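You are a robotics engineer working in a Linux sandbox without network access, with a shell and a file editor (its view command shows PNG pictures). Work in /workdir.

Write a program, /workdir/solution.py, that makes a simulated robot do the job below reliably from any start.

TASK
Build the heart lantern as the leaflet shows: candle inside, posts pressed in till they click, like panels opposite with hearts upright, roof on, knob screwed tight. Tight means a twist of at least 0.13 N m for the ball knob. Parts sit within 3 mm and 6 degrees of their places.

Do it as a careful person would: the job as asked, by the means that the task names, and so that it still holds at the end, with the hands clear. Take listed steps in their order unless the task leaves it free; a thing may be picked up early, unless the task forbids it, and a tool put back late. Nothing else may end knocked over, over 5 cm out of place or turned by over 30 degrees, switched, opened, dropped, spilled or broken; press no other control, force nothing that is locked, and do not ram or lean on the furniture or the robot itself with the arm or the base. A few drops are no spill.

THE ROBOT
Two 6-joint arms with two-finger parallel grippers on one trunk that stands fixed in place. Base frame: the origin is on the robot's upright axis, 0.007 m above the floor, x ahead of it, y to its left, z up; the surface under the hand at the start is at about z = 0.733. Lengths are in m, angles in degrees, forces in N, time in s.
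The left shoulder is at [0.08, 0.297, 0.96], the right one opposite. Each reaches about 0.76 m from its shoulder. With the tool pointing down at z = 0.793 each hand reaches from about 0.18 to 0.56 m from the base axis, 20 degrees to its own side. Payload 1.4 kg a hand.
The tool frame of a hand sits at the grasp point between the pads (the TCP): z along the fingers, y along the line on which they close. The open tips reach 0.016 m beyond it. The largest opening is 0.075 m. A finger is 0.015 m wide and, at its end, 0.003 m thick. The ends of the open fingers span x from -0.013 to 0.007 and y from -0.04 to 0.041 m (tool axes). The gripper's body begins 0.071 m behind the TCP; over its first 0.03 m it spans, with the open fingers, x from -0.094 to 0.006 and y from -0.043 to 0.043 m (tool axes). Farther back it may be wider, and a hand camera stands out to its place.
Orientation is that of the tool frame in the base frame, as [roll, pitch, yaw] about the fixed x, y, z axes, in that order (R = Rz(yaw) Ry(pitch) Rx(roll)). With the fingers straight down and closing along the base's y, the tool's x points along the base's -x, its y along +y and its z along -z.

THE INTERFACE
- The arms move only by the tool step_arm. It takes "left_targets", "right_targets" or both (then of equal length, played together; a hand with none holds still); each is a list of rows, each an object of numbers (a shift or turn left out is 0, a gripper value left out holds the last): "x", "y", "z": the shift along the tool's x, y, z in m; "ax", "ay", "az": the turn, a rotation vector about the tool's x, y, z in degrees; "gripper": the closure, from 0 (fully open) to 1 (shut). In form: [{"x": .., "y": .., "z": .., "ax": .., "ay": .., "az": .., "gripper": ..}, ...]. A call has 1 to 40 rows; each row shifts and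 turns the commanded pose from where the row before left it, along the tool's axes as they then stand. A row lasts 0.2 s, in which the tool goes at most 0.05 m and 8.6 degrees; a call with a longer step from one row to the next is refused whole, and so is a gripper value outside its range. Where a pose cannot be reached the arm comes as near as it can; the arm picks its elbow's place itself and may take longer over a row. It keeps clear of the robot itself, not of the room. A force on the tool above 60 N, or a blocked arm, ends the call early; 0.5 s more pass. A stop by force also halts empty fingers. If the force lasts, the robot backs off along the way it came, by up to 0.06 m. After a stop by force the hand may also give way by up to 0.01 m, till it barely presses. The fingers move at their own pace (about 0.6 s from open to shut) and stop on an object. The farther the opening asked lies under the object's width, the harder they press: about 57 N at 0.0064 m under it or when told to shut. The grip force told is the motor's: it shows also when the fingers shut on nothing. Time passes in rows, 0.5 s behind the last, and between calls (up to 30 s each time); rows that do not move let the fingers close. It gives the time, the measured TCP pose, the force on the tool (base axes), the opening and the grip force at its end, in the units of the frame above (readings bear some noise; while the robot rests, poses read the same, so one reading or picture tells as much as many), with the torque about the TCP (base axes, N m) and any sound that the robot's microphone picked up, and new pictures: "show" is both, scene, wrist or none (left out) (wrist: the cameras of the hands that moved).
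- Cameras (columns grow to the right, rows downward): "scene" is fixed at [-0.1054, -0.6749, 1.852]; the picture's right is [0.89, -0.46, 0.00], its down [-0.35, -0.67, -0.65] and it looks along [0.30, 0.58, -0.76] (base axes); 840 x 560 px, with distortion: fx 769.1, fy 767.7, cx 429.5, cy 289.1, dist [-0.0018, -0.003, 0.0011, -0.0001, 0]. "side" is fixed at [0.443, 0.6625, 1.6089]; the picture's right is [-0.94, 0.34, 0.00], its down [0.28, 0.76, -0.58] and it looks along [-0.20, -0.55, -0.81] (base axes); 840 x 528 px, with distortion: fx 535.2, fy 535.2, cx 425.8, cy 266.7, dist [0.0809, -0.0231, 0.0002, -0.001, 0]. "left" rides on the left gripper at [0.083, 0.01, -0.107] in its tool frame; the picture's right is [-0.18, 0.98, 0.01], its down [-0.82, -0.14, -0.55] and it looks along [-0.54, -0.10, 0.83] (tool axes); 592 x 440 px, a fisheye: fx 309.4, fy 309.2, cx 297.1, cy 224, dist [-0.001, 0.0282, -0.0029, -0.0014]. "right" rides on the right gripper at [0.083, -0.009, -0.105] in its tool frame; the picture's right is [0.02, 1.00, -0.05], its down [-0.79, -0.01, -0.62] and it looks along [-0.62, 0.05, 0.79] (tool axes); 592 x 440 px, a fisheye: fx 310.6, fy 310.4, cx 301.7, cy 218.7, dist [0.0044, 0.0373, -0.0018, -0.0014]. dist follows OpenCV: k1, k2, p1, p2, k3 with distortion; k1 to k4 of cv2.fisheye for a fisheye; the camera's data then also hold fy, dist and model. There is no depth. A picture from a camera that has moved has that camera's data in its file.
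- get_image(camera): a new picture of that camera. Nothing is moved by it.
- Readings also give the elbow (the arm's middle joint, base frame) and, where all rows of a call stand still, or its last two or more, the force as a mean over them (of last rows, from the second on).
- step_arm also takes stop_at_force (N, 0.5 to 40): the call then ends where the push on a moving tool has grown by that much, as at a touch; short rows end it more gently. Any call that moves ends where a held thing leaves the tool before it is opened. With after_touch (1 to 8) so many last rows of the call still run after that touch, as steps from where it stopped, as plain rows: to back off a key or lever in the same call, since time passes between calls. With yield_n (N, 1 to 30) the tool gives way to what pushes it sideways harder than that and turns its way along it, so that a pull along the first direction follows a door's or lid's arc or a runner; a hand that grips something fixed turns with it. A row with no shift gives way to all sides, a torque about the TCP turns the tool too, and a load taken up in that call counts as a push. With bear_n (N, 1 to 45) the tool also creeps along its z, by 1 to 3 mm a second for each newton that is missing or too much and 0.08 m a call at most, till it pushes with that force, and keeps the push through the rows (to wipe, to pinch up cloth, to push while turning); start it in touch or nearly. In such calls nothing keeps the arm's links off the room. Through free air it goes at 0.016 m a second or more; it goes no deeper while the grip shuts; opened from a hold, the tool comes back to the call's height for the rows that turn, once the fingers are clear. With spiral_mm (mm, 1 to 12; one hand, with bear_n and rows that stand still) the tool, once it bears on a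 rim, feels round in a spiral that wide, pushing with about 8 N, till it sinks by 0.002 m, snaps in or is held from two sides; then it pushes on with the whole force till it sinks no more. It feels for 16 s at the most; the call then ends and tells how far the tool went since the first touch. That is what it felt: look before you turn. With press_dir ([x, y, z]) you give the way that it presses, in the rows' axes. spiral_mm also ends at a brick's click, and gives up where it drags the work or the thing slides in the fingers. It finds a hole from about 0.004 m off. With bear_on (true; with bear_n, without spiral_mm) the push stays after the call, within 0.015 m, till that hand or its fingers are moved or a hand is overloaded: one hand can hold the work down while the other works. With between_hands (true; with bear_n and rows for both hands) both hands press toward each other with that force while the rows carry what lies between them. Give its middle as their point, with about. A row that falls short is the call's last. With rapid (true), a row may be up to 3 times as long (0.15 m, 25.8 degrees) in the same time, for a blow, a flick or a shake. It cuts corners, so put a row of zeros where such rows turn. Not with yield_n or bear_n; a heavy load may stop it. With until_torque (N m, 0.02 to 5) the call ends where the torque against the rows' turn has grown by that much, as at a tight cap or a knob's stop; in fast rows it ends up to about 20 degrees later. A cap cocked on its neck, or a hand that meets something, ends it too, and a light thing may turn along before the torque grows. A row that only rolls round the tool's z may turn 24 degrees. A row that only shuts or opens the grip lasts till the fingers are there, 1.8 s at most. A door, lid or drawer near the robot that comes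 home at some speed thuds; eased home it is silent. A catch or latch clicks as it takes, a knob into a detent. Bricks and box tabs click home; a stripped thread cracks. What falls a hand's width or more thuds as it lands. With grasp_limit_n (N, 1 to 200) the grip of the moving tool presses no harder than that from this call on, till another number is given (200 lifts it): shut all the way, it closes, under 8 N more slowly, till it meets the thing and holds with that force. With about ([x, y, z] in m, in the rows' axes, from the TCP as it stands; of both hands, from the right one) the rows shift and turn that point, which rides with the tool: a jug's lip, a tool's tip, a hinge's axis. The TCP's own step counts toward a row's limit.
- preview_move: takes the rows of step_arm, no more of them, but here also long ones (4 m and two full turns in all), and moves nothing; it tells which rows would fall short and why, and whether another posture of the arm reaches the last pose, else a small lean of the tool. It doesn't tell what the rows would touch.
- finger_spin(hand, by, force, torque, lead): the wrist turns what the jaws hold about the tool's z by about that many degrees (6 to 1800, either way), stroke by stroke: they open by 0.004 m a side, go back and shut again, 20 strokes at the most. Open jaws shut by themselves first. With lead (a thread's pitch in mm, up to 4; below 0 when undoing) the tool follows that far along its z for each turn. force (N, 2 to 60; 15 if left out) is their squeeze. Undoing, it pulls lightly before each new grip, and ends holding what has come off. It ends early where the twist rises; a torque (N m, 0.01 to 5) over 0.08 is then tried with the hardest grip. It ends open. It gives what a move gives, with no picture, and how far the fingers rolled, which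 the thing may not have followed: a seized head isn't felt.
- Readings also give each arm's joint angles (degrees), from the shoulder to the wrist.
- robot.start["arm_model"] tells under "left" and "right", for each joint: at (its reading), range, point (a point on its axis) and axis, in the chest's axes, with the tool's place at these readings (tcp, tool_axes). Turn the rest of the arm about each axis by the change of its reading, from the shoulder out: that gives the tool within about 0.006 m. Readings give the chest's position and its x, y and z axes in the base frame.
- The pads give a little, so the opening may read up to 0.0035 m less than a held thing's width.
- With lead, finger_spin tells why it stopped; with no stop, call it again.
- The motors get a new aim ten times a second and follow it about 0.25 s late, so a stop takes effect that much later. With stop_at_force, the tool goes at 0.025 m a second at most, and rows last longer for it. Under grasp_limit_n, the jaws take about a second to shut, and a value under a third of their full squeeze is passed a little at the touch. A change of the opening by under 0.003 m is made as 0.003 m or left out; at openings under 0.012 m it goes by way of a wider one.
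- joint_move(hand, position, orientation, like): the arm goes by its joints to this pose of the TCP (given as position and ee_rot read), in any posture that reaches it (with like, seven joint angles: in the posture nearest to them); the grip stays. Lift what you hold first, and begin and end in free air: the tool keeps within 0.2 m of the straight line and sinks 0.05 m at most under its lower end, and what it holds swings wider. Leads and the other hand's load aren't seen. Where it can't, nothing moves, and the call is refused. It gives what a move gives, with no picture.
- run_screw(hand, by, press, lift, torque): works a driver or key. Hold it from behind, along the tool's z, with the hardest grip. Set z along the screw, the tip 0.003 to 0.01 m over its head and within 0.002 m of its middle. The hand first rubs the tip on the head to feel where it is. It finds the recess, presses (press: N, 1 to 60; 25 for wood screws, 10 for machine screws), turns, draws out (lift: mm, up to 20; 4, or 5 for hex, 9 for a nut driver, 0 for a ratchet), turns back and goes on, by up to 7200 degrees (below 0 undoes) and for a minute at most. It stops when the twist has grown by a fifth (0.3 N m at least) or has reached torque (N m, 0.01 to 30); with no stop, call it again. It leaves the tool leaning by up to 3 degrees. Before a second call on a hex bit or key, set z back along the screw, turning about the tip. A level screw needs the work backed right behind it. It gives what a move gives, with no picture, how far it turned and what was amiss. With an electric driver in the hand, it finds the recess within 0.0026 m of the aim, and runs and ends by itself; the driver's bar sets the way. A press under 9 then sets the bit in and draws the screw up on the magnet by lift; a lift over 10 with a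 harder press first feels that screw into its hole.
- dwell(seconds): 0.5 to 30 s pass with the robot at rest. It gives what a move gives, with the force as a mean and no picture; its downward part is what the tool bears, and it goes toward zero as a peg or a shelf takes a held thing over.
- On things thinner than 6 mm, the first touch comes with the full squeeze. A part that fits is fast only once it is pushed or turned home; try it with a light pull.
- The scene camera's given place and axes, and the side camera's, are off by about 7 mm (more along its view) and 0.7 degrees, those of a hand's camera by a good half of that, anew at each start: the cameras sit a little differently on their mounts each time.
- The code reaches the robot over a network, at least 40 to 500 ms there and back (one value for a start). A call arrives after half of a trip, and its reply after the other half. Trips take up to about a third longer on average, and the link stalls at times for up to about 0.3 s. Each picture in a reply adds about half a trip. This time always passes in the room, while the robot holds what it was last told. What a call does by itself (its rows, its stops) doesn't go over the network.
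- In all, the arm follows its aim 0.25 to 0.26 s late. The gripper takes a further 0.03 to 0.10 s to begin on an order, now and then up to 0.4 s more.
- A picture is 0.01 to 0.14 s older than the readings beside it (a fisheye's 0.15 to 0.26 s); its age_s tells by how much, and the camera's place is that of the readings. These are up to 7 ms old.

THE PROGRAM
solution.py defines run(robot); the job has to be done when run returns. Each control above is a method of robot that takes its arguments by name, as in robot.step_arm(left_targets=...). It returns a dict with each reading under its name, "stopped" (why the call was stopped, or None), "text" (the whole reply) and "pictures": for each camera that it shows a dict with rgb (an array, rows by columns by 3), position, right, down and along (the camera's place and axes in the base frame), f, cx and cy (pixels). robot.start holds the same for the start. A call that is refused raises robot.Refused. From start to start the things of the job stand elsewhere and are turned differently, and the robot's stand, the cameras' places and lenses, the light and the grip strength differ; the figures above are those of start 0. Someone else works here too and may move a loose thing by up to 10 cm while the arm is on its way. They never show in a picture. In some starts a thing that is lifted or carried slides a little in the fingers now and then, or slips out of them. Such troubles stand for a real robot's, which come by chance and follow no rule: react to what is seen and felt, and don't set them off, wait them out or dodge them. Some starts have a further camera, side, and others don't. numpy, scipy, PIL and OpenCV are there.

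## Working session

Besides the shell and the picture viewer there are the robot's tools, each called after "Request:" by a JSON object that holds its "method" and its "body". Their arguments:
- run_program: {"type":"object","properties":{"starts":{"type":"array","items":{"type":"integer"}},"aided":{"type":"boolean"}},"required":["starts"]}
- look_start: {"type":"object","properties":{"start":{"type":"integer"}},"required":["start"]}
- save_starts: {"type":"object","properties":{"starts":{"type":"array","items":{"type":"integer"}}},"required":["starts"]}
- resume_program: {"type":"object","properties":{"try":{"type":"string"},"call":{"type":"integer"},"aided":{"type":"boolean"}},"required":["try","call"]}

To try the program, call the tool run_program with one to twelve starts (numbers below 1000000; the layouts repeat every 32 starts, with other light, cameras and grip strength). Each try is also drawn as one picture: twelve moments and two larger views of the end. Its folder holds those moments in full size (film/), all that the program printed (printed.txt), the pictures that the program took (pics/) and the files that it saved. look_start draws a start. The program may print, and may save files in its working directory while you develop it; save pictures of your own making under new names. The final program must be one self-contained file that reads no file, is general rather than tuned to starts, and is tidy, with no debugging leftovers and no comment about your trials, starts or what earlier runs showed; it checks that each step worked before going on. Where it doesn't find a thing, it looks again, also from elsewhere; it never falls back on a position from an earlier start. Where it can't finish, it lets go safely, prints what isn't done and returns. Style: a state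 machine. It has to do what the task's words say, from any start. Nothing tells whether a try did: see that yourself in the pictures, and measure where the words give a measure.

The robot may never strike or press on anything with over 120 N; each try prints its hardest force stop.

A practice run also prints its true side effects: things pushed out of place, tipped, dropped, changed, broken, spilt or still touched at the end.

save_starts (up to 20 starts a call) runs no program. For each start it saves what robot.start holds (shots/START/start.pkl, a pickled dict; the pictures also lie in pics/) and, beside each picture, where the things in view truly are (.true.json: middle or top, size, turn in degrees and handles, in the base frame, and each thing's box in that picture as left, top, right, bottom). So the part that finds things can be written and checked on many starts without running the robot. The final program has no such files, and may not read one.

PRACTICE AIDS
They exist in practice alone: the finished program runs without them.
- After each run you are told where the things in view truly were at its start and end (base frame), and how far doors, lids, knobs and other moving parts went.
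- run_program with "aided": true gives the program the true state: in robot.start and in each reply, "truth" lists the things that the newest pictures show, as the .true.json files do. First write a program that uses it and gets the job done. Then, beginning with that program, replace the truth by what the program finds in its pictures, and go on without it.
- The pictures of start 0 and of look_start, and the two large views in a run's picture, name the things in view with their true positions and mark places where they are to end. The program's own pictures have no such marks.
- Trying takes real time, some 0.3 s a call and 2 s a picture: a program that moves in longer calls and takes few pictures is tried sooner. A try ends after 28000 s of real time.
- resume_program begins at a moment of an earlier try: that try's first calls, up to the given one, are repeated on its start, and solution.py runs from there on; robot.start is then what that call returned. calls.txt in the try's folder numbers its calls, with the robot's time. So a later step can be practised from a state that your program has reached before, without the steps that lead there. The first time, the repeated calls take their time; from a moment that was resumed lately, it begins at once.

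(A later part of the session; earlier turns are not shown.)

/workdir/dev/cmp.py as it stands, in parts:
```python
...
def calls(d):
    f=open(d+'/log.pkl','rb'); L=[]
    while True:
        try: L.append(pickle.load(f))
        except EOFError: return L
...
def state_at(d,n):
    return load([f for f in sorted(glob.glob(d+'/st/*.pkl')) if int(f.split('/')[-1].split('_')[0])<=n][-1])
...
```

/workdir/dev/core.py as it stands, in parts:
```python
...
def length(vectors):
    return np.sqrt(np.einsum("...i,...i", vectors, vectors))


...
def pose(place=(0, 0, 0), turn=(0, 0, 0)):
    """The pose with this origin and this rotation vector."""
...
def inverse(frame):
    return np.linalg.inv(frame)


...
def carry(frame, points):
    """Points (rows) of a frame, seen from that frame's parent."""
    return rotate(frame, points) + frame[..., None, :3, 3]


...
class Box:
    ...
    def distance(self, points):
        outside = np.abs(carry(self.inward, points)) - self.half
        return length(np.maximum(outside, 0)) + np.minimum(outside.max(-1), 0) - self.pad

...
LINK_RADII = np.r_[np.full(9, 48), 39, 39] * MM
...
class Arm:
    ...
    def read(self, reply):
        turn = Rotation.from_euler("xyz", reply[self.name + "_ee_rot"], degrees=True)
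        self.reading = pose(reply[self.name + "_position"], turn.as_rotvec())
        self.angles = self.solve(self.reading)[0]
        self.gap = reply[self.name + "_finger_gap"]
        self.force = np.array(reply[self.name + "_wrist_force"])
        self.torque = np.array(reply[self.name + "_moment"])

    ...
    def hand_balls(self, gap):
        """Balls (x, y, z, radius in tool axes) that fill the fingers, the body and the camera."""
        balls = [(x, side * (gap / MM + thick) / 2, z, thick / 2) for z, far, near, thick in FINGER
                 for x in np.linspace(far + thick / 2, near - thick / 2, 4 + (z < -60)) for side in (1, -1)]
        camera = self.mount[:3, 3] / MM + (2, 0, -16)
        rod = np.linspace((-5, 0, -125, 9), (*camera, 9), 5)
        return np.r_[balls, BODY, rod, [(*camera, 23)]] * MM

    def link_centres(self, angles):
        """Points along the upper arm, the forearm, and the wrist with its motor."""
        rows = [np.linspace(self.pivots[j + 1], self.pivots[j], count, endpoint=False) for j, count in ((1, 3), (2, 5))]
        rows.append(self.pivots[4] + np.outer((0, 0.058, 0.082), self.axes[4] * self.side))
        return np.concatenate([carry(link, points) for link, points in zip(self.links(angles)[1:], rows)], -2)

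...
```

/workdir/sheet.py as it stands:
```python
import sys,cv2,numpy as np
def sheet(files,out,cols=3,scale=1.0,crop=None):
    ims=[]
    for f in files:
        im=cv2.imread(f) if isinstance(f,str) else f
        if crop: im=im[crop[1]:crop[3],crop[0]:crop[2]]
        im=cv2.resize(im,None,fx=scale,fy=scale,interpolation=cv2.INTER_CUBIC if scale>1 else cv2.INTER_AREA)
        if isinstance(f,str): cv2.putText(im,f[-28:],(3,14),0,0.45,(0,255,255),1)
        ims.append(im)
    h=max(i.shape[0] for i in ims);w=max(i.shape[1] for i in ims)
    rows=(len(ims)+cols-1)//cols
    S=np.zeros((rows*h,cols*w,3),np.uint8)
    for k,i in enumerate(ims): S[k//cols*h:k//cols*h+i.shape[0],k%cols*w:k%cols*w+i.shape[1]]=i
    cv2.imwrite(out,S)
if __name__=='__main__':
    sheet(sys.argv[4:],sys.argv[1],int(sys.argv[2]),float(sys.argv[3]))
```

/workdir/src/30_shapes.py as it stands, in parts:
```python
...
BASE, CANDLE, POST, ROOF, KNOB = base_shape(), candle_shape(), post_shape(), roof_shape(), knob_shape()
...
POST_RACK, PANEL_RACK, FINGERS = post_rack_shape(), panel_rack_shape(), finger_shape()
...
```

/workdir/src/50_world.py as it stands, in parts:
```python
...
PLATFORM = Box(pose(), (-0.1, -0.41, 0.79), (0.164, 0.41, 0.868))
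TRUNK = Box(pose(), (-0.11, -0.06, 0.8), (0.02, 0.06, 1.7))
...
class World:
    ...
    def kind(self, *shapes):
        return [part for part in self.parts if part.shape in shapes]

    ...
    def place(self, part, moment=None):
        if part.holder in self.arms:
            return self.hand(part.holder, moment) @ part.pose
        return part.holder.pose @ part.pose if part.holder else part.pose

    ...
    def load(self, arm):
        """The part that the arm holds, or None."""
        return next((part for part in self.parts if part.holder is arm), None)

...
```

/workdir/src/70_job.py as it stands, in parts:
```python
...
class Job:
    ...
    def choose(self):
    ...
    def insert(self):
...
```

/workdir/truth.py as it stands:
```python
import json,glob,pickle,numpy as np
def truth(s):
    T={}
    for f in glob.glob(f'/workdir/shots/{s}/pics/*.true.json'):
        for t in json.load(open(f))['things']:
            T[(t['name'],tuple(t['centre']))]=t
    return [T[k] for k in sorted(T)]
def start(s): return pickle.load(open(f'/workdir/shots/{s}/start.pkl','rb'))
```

Request:
{"method": "run_program", "body": {"starts": [0,1,4,5,1000,1001,1002,1003]}}

```text
start 0: the program ran to its end; ended at 2439 s after 1161 calls; force stops 0; side effects: none; picture: runs/030_start0/film.png
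truly, at the start (base frame, m): lantern base middle [0.402, 0.194, 0.758], turned 76.0 degrees; flameless candle middle [0.28, 0.068, 0.785], turned 42.0 degrees; lantern panel middle [0.319, 0.303, 0.811], turned 0.0 degrees; lantern panel middle [0.305, 0.376, 0.811], turned 0.0 degrees; lantern panel middle [0.305, 0.491, 0.811], turned 180.0 degrees; lantern panel middle [0.308, 0.412, 0.811], turned -1.0 degrees; lantern roof middle [0.366, -0.203, 0.779], turned -76.0 degrees; lantern post middle [0.508, -0.159, 0.82], turned -81.0 degrees; lantern post middle [0.505, -0.096, 0.82], turned 99.0 degrees; lantern post middle [0.502, -0.033, 0.82], turned -174.0 degrees; lantern post middle [0.498, 0.03, 0.82], turned -87.0 degrees; ball knob middle [0.181, 0.248, 0.756], turned 86.0 degrees; lantern project board middle [0.338, 0.171, 0.737], turned -78.0 degrees; panel rack middle [0.305, 0.405, 0.756], turned 90.0 degrees; lantern leaflet middle [0.667, 0.228, 0.865], turned -90.0 degrees; post rack middle [0.503, -0.064, 0.752], turned 93.0 degrees
truly, at the end (base frame, m): lantern base middle [0.406, 0.174, 0.758], turned 22.0 degrees; flameless candle middle [0.406, 0.173, 0.81], turned 15.0 degrees; lantern panel middle [0.357, 0.154, 0.828], turned -69.0 degrees; lantern panel middle [0.424, 0.124, 0.828], turned 22.0 degrees; lantern panel middle [0.386, 0.222, 0.828], turned -158.0 degrees; lantern panel middle [0.454, 0.193, 0.828], turned -69.0 degrees; lantern roof middle [0.406, 0.174, 0.92], turned 21.0 degrees; lantern post middle [0.376, 0.105, 0.824], turned -68.0 degrees; lantern post middle [0.474, 0.144, 0.824], turned 113.0 degrees; lantern post middle [0.337, 0.203, 0.824], turned 112.0 degrees; lantern post middle [0.435, 0.242, 0.824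], turned -68.0 degrees; ball knob middle [0.406, 0.174, 0.962], turned -159.0 degrees; panel rack middle [0.305, 0.405, 0.756], turned 90.0 degrees; lantern project board middle [0.339, 0.171, 0.737], turned -78.0 degrees
Setback the knob is not where it was
Setback joint_move was refused: it found no way there; nothing moved

start 1: the program ran to its end; ended at 2984 s after 1444 calls; force stops 0; side effects: none; picture: runs/030_start1/film.png
truly, at the start (base frame, m): lantern base middle [0.379, 0.089, 0.762], turned -170.0 degrees; flameless candle middle [0.557, 0.174, 0.788], turned 4.0 degrees; lantern panel middle [0.366, 0.244, 0.813], turned -17.0 degrees; lantern panel middle [0.383, 0.297, 0.813], turned -17.0 degrees; lantern panel middle [0.399, 0.35, 0.813], turned -17.0 degrees; lantern panel middle [0.415, 0.403, 0.813], turned -17.0 degrees; lantern roof middle [0.359, -0.104, 0.783], turned -79.0 degrees; lantern post middle [0.613, -0.241, 0.822], turned -68.0 degrees; lantern post middle [0.59, -0.185, 0.822], turned -68.0 degrees; lantern post middle [0.567, -0.129, 0.822], turned -68.0 degrees; lantern post middle [0.544, -0.073, 0.822], turned -68.0 degrees; ball knob middle [0.608, 0.034, 0.76], turned 172.0 degrees; lantern project board middle [0.433, 0.076, 0.742], turned -76.0 degrees; panel rack middle [0.391, 0.324, 0.76], turned 73.0 degrees
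truly, at the end (base frame, m): lantern base middle [0.383, 0.092, 0.762], turned -170.0 degrees; flameless candle middle [0.383, 0.092, 0.812], turned 17.0 degrees; lantern panel middle [0.432, 0.101, 0.83], turned -80.0 degrees; lantern panel middle [0.391, 0.042, 0.83], turned 10.0 degrees; lantern panel middle [0.373, 0.142, 0.83], turned 10.0 degrees; lantern panel middle [0.332, 0.084, 0.83], turned -80.0 degrees; lantern roof middle [0.383, 0.092, 0.918], turned -81.0 degrees; lantern post middle [0.424, 0.15, 0.825], turned -81.0 degrees; lantern post middle [0.441, 0.05, 0.825], turned -81.0 degrees; lantern post middle [0.341, 0.034, 0.825], turned -80.0 degrees; lantern post middle [0.325, 0.133, 0.825], turned 10.0 degrees; ball knob middle [0.383, 0.092, 0.958], turned 170.0 degrees; panel rack middle [0.391, 0.324, 0.76], turned 73.0 degrees
Setback the left arm fell short on its way

start 4: the program ran to its end; ended at 1272 s after 578 calls; force stops 0; side effects: none; picture: runs/030_start4/film.png
truly, at the start (base frame, m): lantern base middle [0.418, 0.052, 0.773], turned 162.0 degrees; flameless candle middle [0.413, 0.287, 0.798], turned -11.0 degrees; lantern panel middle [0.499, 0.237, 0.823], turned 156.0 degrees; lantern panel middle [0.542, 0.336, 0.823], turned -24.0 degrees; lantern panel middle [0.477, 0.188, 0.823], turned 156.0 degrees; lantern panel middle [0.521, 0.286, 0.823], turned -24.0 degrees; lantern roof middle [0.344, -0.26, 0.793], turned -12.0 degrees; lantern post middle [0.465, -0.331, 0.831], turned -104.0 degrees; lantern post middle [0.485, -0.275, 0.831], turned -110.0 degrees; lantern post middle [0.505, -0.22, 0.831], turned -14.0 degrees; lantern post middle [0.525, -0.165, 0.831], turned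 64.0 degrees; ball knob middle [0.305, -0.078, 0.771], turned 69.0 degrees; panel rack middle [0.51, 0.262, 0.771], turned 66.0 degrees; post rack middle [0.495, -0.248, 0.768], turned 70.0 degrees; pink t-shirt middle [0.333, -0.854, 0.777], its own corners (two of the hem, then the upper outer ends) [[0.274, -0.826, 0.751], [0.288, -0.917, 0.751], [0.314, -0.948, 0.75], [0.303, -0.766, 0.75]], the middle of its top edge [0.428, -0.891, 0.751], 20% lying open
truly, at the end (base frame, m): lantern base middle [0.36, 0.068, 0.773], turned -90.0 degrees; flameless candle middle [0.36, 0.067, 0.821], turned 119.0 degrees; lantern panel middle [0.409, 0.068, 0.838], turned 90.0 degrees; lantern panel middle [0.359, 0.116, 0.838], turned 0.0 degrees; lantern panel middle [0.359, 0.019, 0.838], turned 180.0 degrees; lantern panel middle [0.311, 0.069, 0.838], turned -90.0 degrees; lantern roof middle [0.361, 0.067, 0.924], turned 0.0 degrees; lantern post middle [0.311, 0.117, 0.834], turned -1.0 degrees; lantern post middle [0.311, 0.019, 0.834], turned 180.0 degrees; lantern post middle [0.409, 0.116, 0.834], turned -1.0 degrees; lantern post middle [0.408, 0.019, 0.834], turned 90.0 degrees; ball knob middle [0.305, -0.078, 0.771], turned 69.0 degrees; lantern project board middle [0.44, 0.037, 0.754], turned -98.0 degrees; post rack middle [0.489, -0.242, 0.768], turned 75.0 degrees; panel rack middle [0.509, 0.26, 0.771], turned 66.0 degrees
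Setback the left arm fell short on its way
Setback the left arm fell short on its way
Setback the left arm fell short of its aim
Setback the right arm has no room where it is to go
Setback the right arm has no room where it is to go
Setback the right arm has no room where it is to go
Setback the right arm has no room where it is to go
Setback the right arm has no room where it is to go
Not done: the knob is not in its place.

start 5: the program ran to its end; ended at 1027 s after 462 calls; force stops 0; side effects: none; picture: runs/030_start5/film.png
truly, at the start (base frame, m): lantern base middle [0.405, 0.132, 0.771], turned -57.0 degrees; flameless candle middle [0.303, -0.03, 0.796], turned 133.0 degrees; lantern panel middle [0.385, 0.375, 0.821], turned 100.0 degrees; lantern panel middle [0.422, 0.383, 0.821], turned 99.0 degrees; lantern panel middle [0.263, 0.357, 0.821], turned 99.0 degrees; lantern panel middle [0.316, 0.366, 0.821], turned 99.0 degrees; lantern roof middle [0.355, -0.22, 0.791], turned -84.0 degrees; lantern post middle [0.518, -0.055, 0.829], turned -87.0 degrees; lantern post middle [0.527, -0.113, 0.829], turned -167.0 degrees; lantern post middle [0.536, -0.171, 0.829], turned -75.0 degrees; lantern post middle [0.545, -0.229, 0.829], turned 99.0 degrees; ball knob middle [0.2, 0.134, 0.769], turned -69.0 degrees; lantern project board middle [0.364, 0.103, 0.751], turned -79.0 degrees; panel rack middle [0.343, 0.37, 0.769], turned -171.0 degrees; post rack middle [0.532, -0.142, 0.766], turned -81.0 degrees; lantern leaflet middle [0.685, 0.218, 0.87], turned -92.0 degrees
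truly, at the end (base frame, m): lantern base middle [0.404, 0.131, 0.771], turned -57.0 degrees; flameless candle middle [0.404, 0.131, 0.819], turned 134.0 degrees; lantern panel middle [0.445, 0.158, 0.836], turned -57.0 degrees; lantern panel middle [0.43, 0.09, 0.836], turned -147.0 degrees; lantern panel middle [0.377, 0.172, 0.836], turned 33.0 degrees; lantern panel middle [0.362, 0.105, 0.836], turned -57.0 degrees; lantern roof middle [0.404, 0.132, 0.922], turned 33.0 degrees; lantern post middle [0.419, 0.199, 0.832], turned -56.0 degrees; lantern post middle [0.472, 0.117, 0.832], turned -148.0 degrees; lantern post middle [0.39, 0.064, 0.832], turned -57.0 degrees; lantern post middle [0.337, 0.146, 0.832], turned 122.0 degrees; ball knob middle [0.2, 0.134, 0.769], turned -69.0 degrees; lantern project board middle [0.364, 0.103, 0.751], turned -79.0 degrees; panel rack middle [0.343, 0.37, 0.769], turned -171.0 degrees
Setback the knob is not where it was
Setback the right arm has no room where it is to go
Setback the right arm has no room where it is to go
Setback the right arm has no room where it is to go
Setback the right arm has no room where it is to go
Setback the right arm has no room where it is to go
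Setback the right arm has no room where it is to go
Setback the right arm has no room where it is to go
Not done: the knob is not in its place.

start 1000: the program ran to its end; ended at 1383 s after 645 calls; force stops 0; side effects: none; picture: runs/030_start1000/film.png
truly, at the start (base frame, m): lantern base middle [0.418, 0.092, 0.764], turned -81.0 degrees; flameless candle middle [0.189, 0.24, 0.791], turned 100.0 degrees; lantern panel middle [0.344, 0.352, 0.819], turned 6.0 degrees; lantern panel middle [0.362, 0.256, 0.819], turned 8.0 degrees; lantern panel middle [0.37, 0.197, 0.819], turned 8.0 degrees; lantern panel middle [0.374, 0.292, 0.819], turned 7.0 degrees; lantern roof middle [0.293, -0.302, 0.786], turned 82.0 degrees; lantern post middle [0.458, -0.301, 0.828], turned 15.0 degrees; lantern post middle [0.449, -0.237, 0.828], turned -166.0 degrees; lantern post middle [0.44, -0.173, 0.828], turned 13.0 degrees; lantern post middle [0.43, -0.109, 0.828], turned 14.0 degrees; ball knob middle [0.334, -0.062, 0.762], turned 33.0 degrees; lantern project board middle [0.334, 0.057, 0.743], turned -86.0 degrees; panel rack middle [0.358, 0.286, 0.762], turned 98.0 degrees; post rack middle [0.444, -0.205, 0.759], turned 98.0 degrees; lantern leaflet middle [0.646, 0.117, 0.865], turned -87.0 degrees
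truly, at the end (base frame, m): lantern base middle [0.419, 0.092, 0.764], turned -82.0 degrees; flameless candle middle [0.42, 0.092, 0.817], turned 111.0 degrees; lantern panel middle [0.344, 0.352, 0.819], turned 6.0 degrees; lantern panel middle [0.363, 0.256, 0.819], turned 8.0 degrees; lantern panel middle [0.37, 0.197, 0.819], turned 8.0 degrees; lantern panel middle [0.374, 0.292, 0.819], turned 7.0 degrees; lantern roof middle [0.293, -0.302, 0.786], turned 82.0 degrees; lantern post middle [0.48, 0.047, 0.833], turned 9.0 degrees; lantern post middle [0.373, 0.031, 0.831], turned -172.0 degrees; lantern post middle [0.358, 0.137, 0.831], turned 99.0 degrees; lantern post middle [0.464, 0.153, 0.831], turned 99.0 degrees; ball knob middle [0.334, -0.062, 0.762], turned 33.0 degrees; panel rack middle [0.359, 0.286, 0.762], turned 98.0 degrees; post rack middle [0.444, -0.205, 0.759], turned 98.0 degrees
Setback the left arm fell short on its way
Setback the left arm fell short on its way
Setback no arm can press the post with its palm
Setback no arm can press the post with its palm
Setback no arm can press the post with its palm
Not done: the post is not fast.
Not done: the pink panel is not in its place.
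Not done: the grey panel is not in its place.
Not done: the pink panel is not in its place.
Not done: the grey panel is not in its place.
Not done: the roof is not in its place.
Not done: the knob is not in its place.

start 1001: the program ran to its end; ended at 1316 s after 644 calls; force stops 0; side effects: none; picture: runs/030_start1001/film.png
truly, at the start (base frame, m): lantern base middle [0.575, 0.067, 0.762], turned 161.0 degrees; flameless candle middle [0.479, 0.157, 0.786], turned 4.0 degrees; lantern panel middle [0.546, 0.352, 0.811], turned 153.0 degrees; lantern panel middle [0.518, 0.221, 0.811], turned -14.0 degrees; lantern panel middle [0.523, 0.25, 0.811], turned 154.0 degrees; lantern panel middle [0.539, 0.308, 0.811], turned -11.0 degrees; lantern roof middle [0.32, -0.173, 0.781], turned -139.0 degrees; lantern post middle [0.478, -0.097, 0.819], turned -84.0 degrees; lantern post middle [0.491, -0.154, 0.819], turned -167.0 degrees; lantern post middle [0.503, -0.211, 0.819], turned 18.0 degrees; lantern post middle [0.515, -0.268, 0.819], turned -82.0 degrees; ball knob middle [0.397, 0.121, 0.76], turned 152.0 degrees; post rack middle [0.497, -0.183, 0.757], turned -78.0 degrees; lantern project board middle [0.47, 0.069, 0.742], turned -103.0 degrees; panel rack middle [0.538, 0.298, 0.76], turned 76.0 degrees
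truly, at the end (base frame, m): lantern base middle [0.518, 0.038, 0.762], turned -179.0 degrees; flameless candle middle [0.518, 0.037, 0.81], turned -115.0 degrees; lantern panel middle [0.547, 0.352, 0.811], turned 153.0 degrees; lantern panel middle [0.518, 0.221, 0.811], turned -14.0 degrees; lantern panel middle [0.523, 0.25, 0.811], turned 154.0 degrees; lantern panel middle [0.539, 0.308, 0.811], turned -11.0 degrees; lantern roof middle [0.32, -0.173, 0.781], turned -139.0 degrees; lantern post middle [0.565, 0.087, 0.824], turned -89.0 degrees; lantern post middle [0.47, -0.012, 0.822], turned -179.0 degrees; lantern post middle [0.468, 0.085, 0.822], turned 2.0 degrees; lantern post middle [0.515, -0.268, 0.819], turned -82.0 degrees; ball knob middle [0.397, 0.121, 0.76], turned 152.0 degrees; panel rack middle [0.538, 0.298, 0.76], turned 76.0 degrees; post rack middle [0.496, -0.182, 0.757], turned -78.0 degrees; pink t-shirt middle [0.309, -0.772, 0.766], its own corners (two of the hem, then the upper outer ends) [[0.252, -0.739, 0.74], [0.259, -0.83, 0.74], [0.282, -0.864, 0.739], [0.286, -0.681, 0.739]], the middle of its top edge [0.401, -0.816, 0.74], 20% lying open
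Setback no arm can press the post with its palm
Setback no arm can press the post with its palm
Setback no arm can press the post with its palm
Setback no arm can press the post with its palm
Setback no arm can press the post with its palm
Not done: the post is not fast.
Not done: the post is not in its place.
Not done: the pink panel is not in its place.
Not done: the grey panel is not in its place.
Not done: the pink panel is not in its place.
Not done: the grey panel is not in its place.
Not done: the roof is not in its place.
Not done: the knob is not in its place.

start 1002: the program ran to its end; ended at 1997 s after 1043 calls; force stops 0; side effects: none; picture: runs/030_start1002/film.png
truly, at the start (base frame, m): lantern base middle [0.44, 0.276, 0.754], turned 152.0 degrees; flameless candle middle [0.302, 0.093, 0.778], turned 121.0 degrees; lantern panel middle [0.367, 0.484, 0.802], turned -60.0 degrees; lantern panel middle [0.417, 0.534, 0.802], turned -53.0 degrees; lantern panel middle [0.294, 0.441, 0.802], turned 127.0 degrees; lantern panel middle [0.335, 0.472, 0.802], turned 127.0 degrees; lantern roof middle [0.436, -0.106, 0.773], turned -114.0 degrees; lantern post middle [0.498, 0.054, 0.809], turned 125.0 degrees; lantern post middle [0.535, 0.012, 0.809], turned 44.0 degrees; lantern post middle [0.572, -0.03, 0.809], turned -134.0 degrees; lantern post middle [0.609, -0.072, 0.809], turned -55.0 degrees; ball knob middle [0.426, 0.121, 0.752], turned 75.0 degrees; lantern project board middle [0.398, 0.225, 0.735], turned -77.0 degrees; panel rack middle [0.355, 0.487, 0.752], turned -143.0 degrees; pink t-shirt middle [0.628, -0.6, 0.759], its own corners (two of the hem, then the upper outer ends) [[0.562, -0.596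, 0.732], [0.609, -0.675, 0.732], [0.644, -0.695, 0.732], [0.567, -0.529, 0.732]], the middle of its top edge [0.73, -0.599, 0.733], 20% lying open
truly, at the end (base frame, m): lantern base middle [0.44, 0.28, 0.754], turned 152.0 degrees; flameless candle middle [0.439, 0.28, 0.8], turned 142.0 degrees; lantern panel middle [0.418, 0.239, 0.816], turned 152.0 degrees; lantern panel middle [0.398, 0.302, 0.816], turned -118.0 degrees; lantern panel middle [0.481, 0.257, 0.817], turned 62.0 degrees; lantern panel middle [0.462, 0.321, 0.816], turned -28.0 degrees; lantern roof middle [0.44, 0.28, 0.899], turned -30.0 degrees; lantern post middle [0.421, 0.343, 0.812], turned -118.0 degrees; lantern post middle [0.459, 0.217, 0.812], turned 61.0 degrees; lantern post middle [0.503, 0.299, 0.812], turned -118.0 degrees; lantern post middle [0.376, 0.261, 0.812], turned -29.0 degrees; ball knob middle [0.44, 0.28, 0.936], turned -8.0 degrees; panel rack middle [0.355, 0.488, 0.752], turned -143.0 degrees; lantern project board middle [0.398, 0.226, 0.735], turned -77.0 degrees
Setback the knob is not where it was

start 1003: the program ran to its end; ended at 2157 s after 1030 calls; force stops 0; side effects: none; picture: runs/030_start1003/film.png
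truly, at the start (base frame, m): lantern base middle [0.277, -0.05, 0.755], turned -75.0 degrees; flameless candle middle [0.497, 0.136, 0.78], turned -100.0 degrees; lantern panel middle [0.371, 0.131, 0.806], turned -19.0 degrees; lantern panel middle [0.388, 0.183, 0.806], turned -19.0 degrees; lantern panel middle [0.423, 0.287, 0.806], turned -19.0 degrees; lantern panel middle [0.397, 0.214, 0.806], turned -16.0 degrees; lantern roof middle [0.356, -0.349, 0.775], turned -59.0 degrees; lantern post middle [0.518, -0.377, 0.814], turned -64.0 degrees; lantern post middle [0.498, -0.321, 0.814], turned 26.0 degrees; lantern post middle [0.478, -0.264, 0.814], turned -70.0 degrees; lantern post middle [0.457, -0.208, 0.814], turned -76.0 degrees; ball knob middle [0.477, -0.049, 0.753], turned -119.0 degrees; panel rack middle [0.397, 0.209, 0.753], turned 71.0 degrees; post rack middle [0.488, -0.292, 0.75], turned 110.0 degrees; lantern project board middle [0.381, -0.046, 0.735], turned -85.0 degrees
truly, at the end (base frame, m): lantern base middle [0.29, -0.019, 0.755], turned -97.0 degrees; flameless candle middle [0.289, -0.019, 0.804], turned -145.0 degrees; lantern panel middle [0.283, -0.069, 0.822], turned -7.0 degrees; lantern panel middle [0.339, -0.025, 0.822], turned -96.0 degrees; lantern panel middle [0.24, -0.013, 0.822], turned -97.0 degrees; lantern panel middle [0.296, 0.031, 0.822], turned -7.0 degrees; lantern roof middle [0.29, -0.019, 0.91], turned -98.0 degrees; lantern post middle [0.333, -0.075, 0.817], turned -97.0 degrees; lantern post middle [0.234, -0.063, 0.817], turned 83.0 degrees; lantern post middle [0.246, 0.036, 0.817], turned -6.0 degrees; lantern post middle [0.345, 0.025, 0.817], turned -98.0 degrees; ball knob middle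 [0.29, -0.019, 0.949], turned -24.0 degrees; panel rack middle [0.396, 0.208, 0.753], turned 71.0 degrees; post rack middle [0.486, -0.293, 0.75], turned 109.0 degrees
Setback the right arm fell short on its way
Setback the left arm fell short on its way
Setback the post is not where it was
```

```bash
cd /workdir && grep -h -A0 "REACH\|MISSING" runs/030*/dbg.txt /dev/null -H | sed 's/runs.030_//; s/.dbg.txt//; s/out of reach, approached as far as the arm can//' | cut -c1-260; grep -H "odd" runs/030*/dbg.txt | wc -l;  grep -H "look" runs/030*/dbg.txt | wc -l; grep -h "pressed" runs/030*/dbg.txt | awk '{printf "%s%s ",$3,($4=="True"?"":"N")}'
```

```text
start0:94   look knob [0.5 0.5 0.14 12.] [0 0 0 0 0 0] al [0.71 0.32] [0.78 0.14] MISSING
--
start1:145 REACH ["left hand : row 8 (row 8: the arm would meet the robot's body; short by 0.005 m and 1.0 degrees)"]
--
start1000:53 REACH ["left hand : row 14 (row 14: the arm would meet the robot's body; short by 0.016 m and 3.0 degrees)"]
--
start1000:330 REACH ["left hand : row 11 (row 11: the arm would meet the robot's body; short by 0.009 m and 2.0 degrees)"]
--
start1002:632   look knob [0.35 0.12 0.07 12.] [4.2 0 1. 0 0 0] al [0.71 0] [0.81 0] MISSING
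--
start1003:69 REACH ["right hand : row 14 (row 14: the arm would meet the robot's body; short by 0.013 m and 3.0 degrees)"]
--
start1003:219 REACH ["left hand : row 12 (row 12: the arm would meet the robot's body; short by 0.003 m and 1.0 degrees)"]
--
start1003:403   look post rack [0.42 0.5 0.31 4.] [0.4 -2.2 0.4 0 0 0] post [0.34 0.39 0.24 12.] [-14.4 4.9 1.4 1. -0.6 28.] al [0.8 0.12] [0.61 0.21] MISSING
--
start4:186 REACH ["left hand : row 14 (row 14: the arm would meet the robot's body; short by 0.007 m and 2.0 degrees)"]
--
start4:303 REACH ["left hand : row 10 (row 10: the arm would meet the robot's body; short by 0.004 m and 0.0 degrees)"]
--
start4:557 REACH ["left hand : row 5 (row 5: the arm would meet the robot's body; short by 0.006 m and 0.0 degrees)"]
--
start4:567 REACH ['left hand : row 4 (row 4: joint 4 at its end (1 is at the shoulder); short by 0.005 m and 0.0 degrees)']
--
start4:571 REACH ['left hand : row 4 (row 4: joint 4 at its end (1 is at the shoulder); short by 0.005 m and 1.0 degrees)']
--
start4:575 REACH ['left hand : row 4 (row 4: joint 4 at its end (1 is at the shoulder); short by 0.005 m and 0.0 degrees)']
--
start5:430   look knob [0.5 0.5 0.04 12.] [0 0 0 0 0 0] al [0.76 0.13] [0.89 0] MISSING
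--
start5:434 REACH ['left hand : row 6 (row 6: joint 4 at its end (1 is at the shoulder); short by 0.004 m and 0.0 degrees)']
--
start5:439 REACH ['left hand : row 3 (row 3: joint 4 at its end (1 is at the shoulder); short by 0.004 m and 0.0 degrees)']
--
start5:443 REACH ['left hand : row 3 (row 3: joint 4 at its end (1 is at the shoulder); short by 0.005 m and 0.0 degrees)']
--
start5:447 REACH ['left hand : row 3 (row 3: joint 4 at its end (1 is at the shoulder); short by 0.005 m and 0.0 degrees)']
--
start5:451 REACH ['left hand : row 2 (row 2: joint 4 at its end (1 is at the shoulder); short by 0.003 m and 0.0 degrees)']
--
start5:455 REACH ['left hand : row 3 (row 3: joint 4 at its end (1 is at the shoulder); short by 0.006 m and 0.0 degrees)']
--
start5:459 REACH ['left hand : row 3 (row 3: joint 4 at its end (1 is at the shoulder); short by 0.006 m and 0.0 degrees)']
18
671
21N 21 21N 30 21N 36 18 21N 36 21N 30N 30N 30N 30N 30N 30N 30N 30N 30N 30 21N 27 21N 30 21N 27 21 21N 24 21N 21N 33 21N 36 21N 21N 33 21N 33 21N 33 21N 33 18 21N 24 21N 21 21N 24 21 15 21 18 9 9 6 6 
```

```bash
cd /workdir && export OMP_NUM_THREADS=1 OPENBLAS_NUM_THREADS=1 && cat > dev/body.py <<'EOF'
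import sys,re; sys.path.insert(0,'/workdir/dev')
from cmp import *
for d in sorted(glob.glob(f'runs/{sys.argv[1]}*')):
    L=calls(d); j=state_at(d,10)
    for n,(nm,k,r) in enumerate(L):
        if "would meet" in r.get('text',''):
            l=[l for l in r['text'].split('\n') if 'would meet' in l][0]; a=j.arms['right' in l.split(':')[0]]; a.read(r)
            B=a.hand_balls(a.gap); P=np.r_[carry(a.reading,B[:,:3]),a.link_centres(a.angles)[3:]]; R=np.r_[B[:,3],LINK_RADII[3:]]
            out=[]
            for nm,b in (('plat',PLATFORM),('trunk',TRUNK)):
                D=b.distance(P)-R; out.append(f'{nm} {D.min()*1000:.0f} #{D.argmin()-len(B)}')
            U=np.linspace(a.pivots[0]-Z*.09,a.pivots[0],5); U=np.r_[U,np.linspace(a.pivots[0],a.link_centres(a.angles)[0],10)]
            D=length(P[:len(B),None]-U)-R[:len(B),None]; i,u=np.unravel_index(D.argmin(),D.shape)
            print(d[9:],n,a.name[0],l.split('meet the')[1][:12],a.reading[:3,3],a.angles.round(0),*out,f'own {D.min()*1000:.0f} #{i-len(B)} u{u}',P[i])
EOF
python3 dev/body.py 030; python3 dev/show.py 030_start0 94l; cp v/b.jpg v/c.jpg; cat dev/show.py
```

```text
start0 709 l  robot's bod [0.24 0.18 0.76] [ 30.  10. 152.  14.  70. -82.] plat 4 #-41 trunk 168 #-41 own 163 #-13 u0 [0.22 0.22 0.86]
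start1 144 l  robot's bod [0.18 0.2  0.97] [ 39. -61. 144.  55.  98.  28.] plat 88 #-92 trunk 156 #-33 own 44 #-1 u4 [0.05 0.25 1.01]
start1000 52 l  robot's bod [0.2  0.25 0.87] [ 16.  -9. 139.  54.  89.  15.] plat 25 #-91 trunk 194 #4 own 56 #-1 u6 [0.12 0.25 1.  ]
start1000 329 l  robot's bod [0.24 0.28 0.95] [-18. -25. 135.  58.  60. -10.] plat 91 #-92 trunk 179 #4 own 56 #-1 u6 [0.12 0.32 1.02]
start1003 68 r  robot's bod [ 0.22 -0.23  0.96] [ 17. -40. 136.  57.  83.   1.] plat 94 #-92 trunk 194 #1 own 55 #-1 u6 [ 0.1  -0.29  1.03]
start1003 218 l  robot's bod [0.19 0.27 0.98] [-23. -32. 132.  77.  55. -28.] plat 83 #-92 trunk 164 #4 own 52 #-1 u7 [0.08 0.34 1.05]
start4 185 l  robot's bod [0.25 0.21 0.93] [ -6. -22. 142.  43.  51.   2.] plat 92 #-76 trunk 189 #4 own 63 #-1 u4 [0.14 0.28 0.99]
start4 302 l  robot's bod [0.17 0.3  0.97] [-24. -44. 134.  75.  78.   8.] plat 78 #-92 trunk 145 #4 own 43 #-1 u8 [0.06 0.27 1.07]
start4 556 l  robot's bod [ 0.29 -0.09  0.79] [ 63.  50.  75.  59. 116. 101.] plat -0 #-1 trunk 114 #4 own 250 #-7 u14 [ 0.26 -0.11  0.97]
import sys,cv2,numpy as np
d=sys.argv[1]; ims=[]
for a in sys.argv[2:]:
    im=cv2.imread(f'/workdir/runs/{d}/dbg/{int(a[:-1]):03d}.jpg'); im=im[:,:1184] if a[-1]=='l' else im[:,-1184:]
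    im=cv2.resize(im[:620,130:1060],None,fx=.7,fy=.7,interpolation=cv2.INTER_AREA); cv2.putText(im,a,(5,425),0,.6,(0,0,255),2); ims.append(im)
if len(ims)%2: ims.append(ims[0]*0)
cv2.imwrite('/workdir/v/b.jpg',np.vstack([np.hstack(ims[i:i+2]) for i in range(0,len(ims),2)]))
```

```bash
cd /workdir && python3 - <<'EOF'
import cv2,numpy as np
ims=[]
for d,n,s in (('0',94,0),('5',430,0),('1002',632,0),('1003',403,1)):
    im=cv2.imread(f'runs/030_start{d}/dbg/{n:03d}.jpg'); im=im[:,1184*s:1184*(s+1)]; ims.append(cv2.resize(im[:620,130:1060],None,fx=.66,fy=.66,interpolation=cv2.INTER_AREA))
cv2.imwrite('v/b.jpg',np.vstack([np.hstack(ims[:2]),np.hstack(ims[2:])]))
EOF
grep -B4 "^632 " runs/030_start1002/dbg.txt | cut -c1-150 | head -5; grep -B3 "^403 " runs/030_start1003/dbg.txt | cut -c1-200 | head -4;  grep -B3 "^430 " runs/030_start5/dbg.txt | grep PLAN
```

```text
625    SITS [-0.63 0.47 0.17 -0.05 0.08 0]
627 STATE choose
627 PLAN knob left seat 0 tilt 15 -0.0
627 STATE reach
632   look knob [0.35 0.12 0.07 12.] [4.2 0 1. 0 0 0] al [0.71 0] [0.81 0] MISSING
398 STATE choose
398 PLAN post right seat 3 tilt 15 -0.0
398 STATE reach
403   look post rack [0.42 0.5 0.31 4.] [0.4 -2.2 0.4 0 0 0] post [0.34 0.39 0.24 12.] [-14.4 4.9 1.4 1. -0.6 28.] al [0.8 0.12] [0.61 0.21] MISSING
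425 PLAN knob left seat None tilt 0 -0.26
```

View /workdir/v/b.jpg

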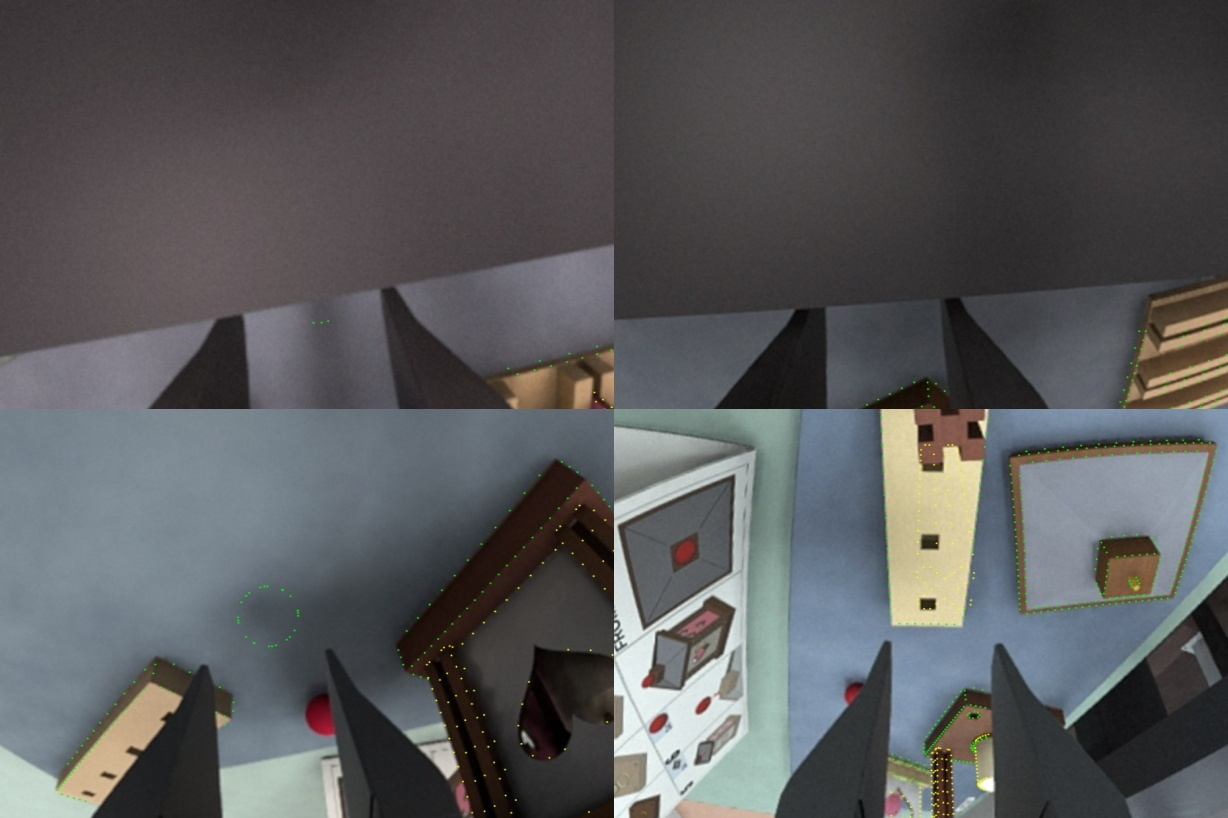

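```bash
cd /workdir && export OMP_NUM_THREADS=1 OPENBLAS_NUM_THREADS=1 && cat > /tmp/o.py <<'EOF'
import sys; sys.path.insert(0,'/workdir/dev')
from cmp import *
d='runs/030_start1003'
for f in sorted(glob.glob(d+'/st/*choose.pkl'))[:9]:
    w=load(f).world; r=w.kind(POST_RACK)[0]
    print(f[-14:-4],r.pose[:2,3],[(inverse(r.pose)@w.place(p))[:2,3].round(3)*1000 for p in w.kind(POST) if p.holder is not w.base and p.pose is not None])
EOF
python3 /tmp/o.py; grep -H "odd" runs/030*/dbg.txt | sed 's/runs.030_//; s/.dbg.txt//' | cut -c1-120;  grep -H "BASE\|SURVEY" runs/030*100[23]/dbg.txt | sed 's/runs.030_//; s/.dbg.txt//' | cut -c1-120
```

```text
050_choose [ 0.49 -0.3 ] [array([90., -0.]), array([-90.,  -0.]), array([30., -0.]), array([-30.,   0.])]
099_choose [ 0.49 -0.29] [array([90., -0.]), array([30., -0.]), array([-30.,  -0.]), array([-90.,  -0.])]
028_choose [ 0.48 -0.3 ] []
120_choose [ 0.49 -0.29] [array([90., -0.]), array([30., -0.]), array([-29.,   2.]), array([-90.,  -1.])]
156_choose [ 0.49 -0.29] [array([90.,  0.]), array([30., -0.]), array([-30.,   0.]), array([-90.,   0.])]
199_choose [ 0.49 -0.3 ] [array([30., -0.]), array([-30.,   0.]), array([-91.,  -0.])]
249_choose [ 0.48 -0.3 ] [array([-45., 253.]), array([-13.,  -0.]), array([-15.,  -2.])]
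275_choose [ 0.49 -0.29] [array([-13.,  -0.]), array([-15.,  -0.])]
303_choose [ 0.48 -0.29] [array([-16.,   3.]), array([-17.,   2.])]
start0:517   odd [('pink panel', 96, np.float64(0.28)), ('grey panel', 84, np.float64(0.23))]
start0:528   odd [('grey panel', 86, np.float64(0.2))]
start1:710   odd [('pink panel', 66, np.float64(0.06))]
start1003:141   odd [('roof', 149, np.float64(0.17))]
start1003:146   odd [('roof', 147, np.float64(0.12))]
start1003:154   odd [('roof', 182, np.float64(0.16))]
start1003:177   odd [('roof', 153, np.float64(0.22))]
start1003:183   odd [('roof', 146, np.float64(0.22))]
start1003:197   odd [('roof', 167, np.float64(0.19))]
start1003:308   odd [('post', 76, np.float64(0.25))]
start1003:320   odd [('post', 106, np.float64(0.29))]
start1003:330   odd [('post', 192, np.float64(0.18))]
start1003:335   odd [('post', 192, np.float64(0.2))]
start1003:350   odd [('post', 192, np.float64(0.21))]
start1003:357   odd [('post', 212, np.float64(0.25))]
start1003:366   odd [('post', 192, np.float64(0.28))]
start1003:396   odd [('post', 212, np.float64(0.3))]
start4:300   odd [('post rack', 80, np.float64(0.22))]
start1002:50 SURVEY 0.942 [('panel rack', np.float64(0.28))]
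start1002:689 BASE [np.float64(0.24), np.float64(0.25)] [-1.27 -0.66 -1.55 0 0 0.38]
start1002:689 ONBASE 0.14
start1002:689 SURVEY 0.94 []
start1003:50 SURVEY 0.998 []
start1003:99 SURVEY 0.999 [('pink panel', np.float64(0.48))]
start1003:249 BASE [np.float64(0.59), np.float64(0.61)] [-0.82 -0.06 -0.9 0 0 0.14]
start1003:249 SURVEY 0.999 [('post', np.float64(0.38)), ('post', np.float64(0.39))]
start1003:458 BASE [np.float64(0.51), np.float64(0.54)] [-0.44 -0.11 -0.53 0 0 0.22]
start1003:458 ONBASE 0.16
start1003:458 SURVEY 0.999 []
```

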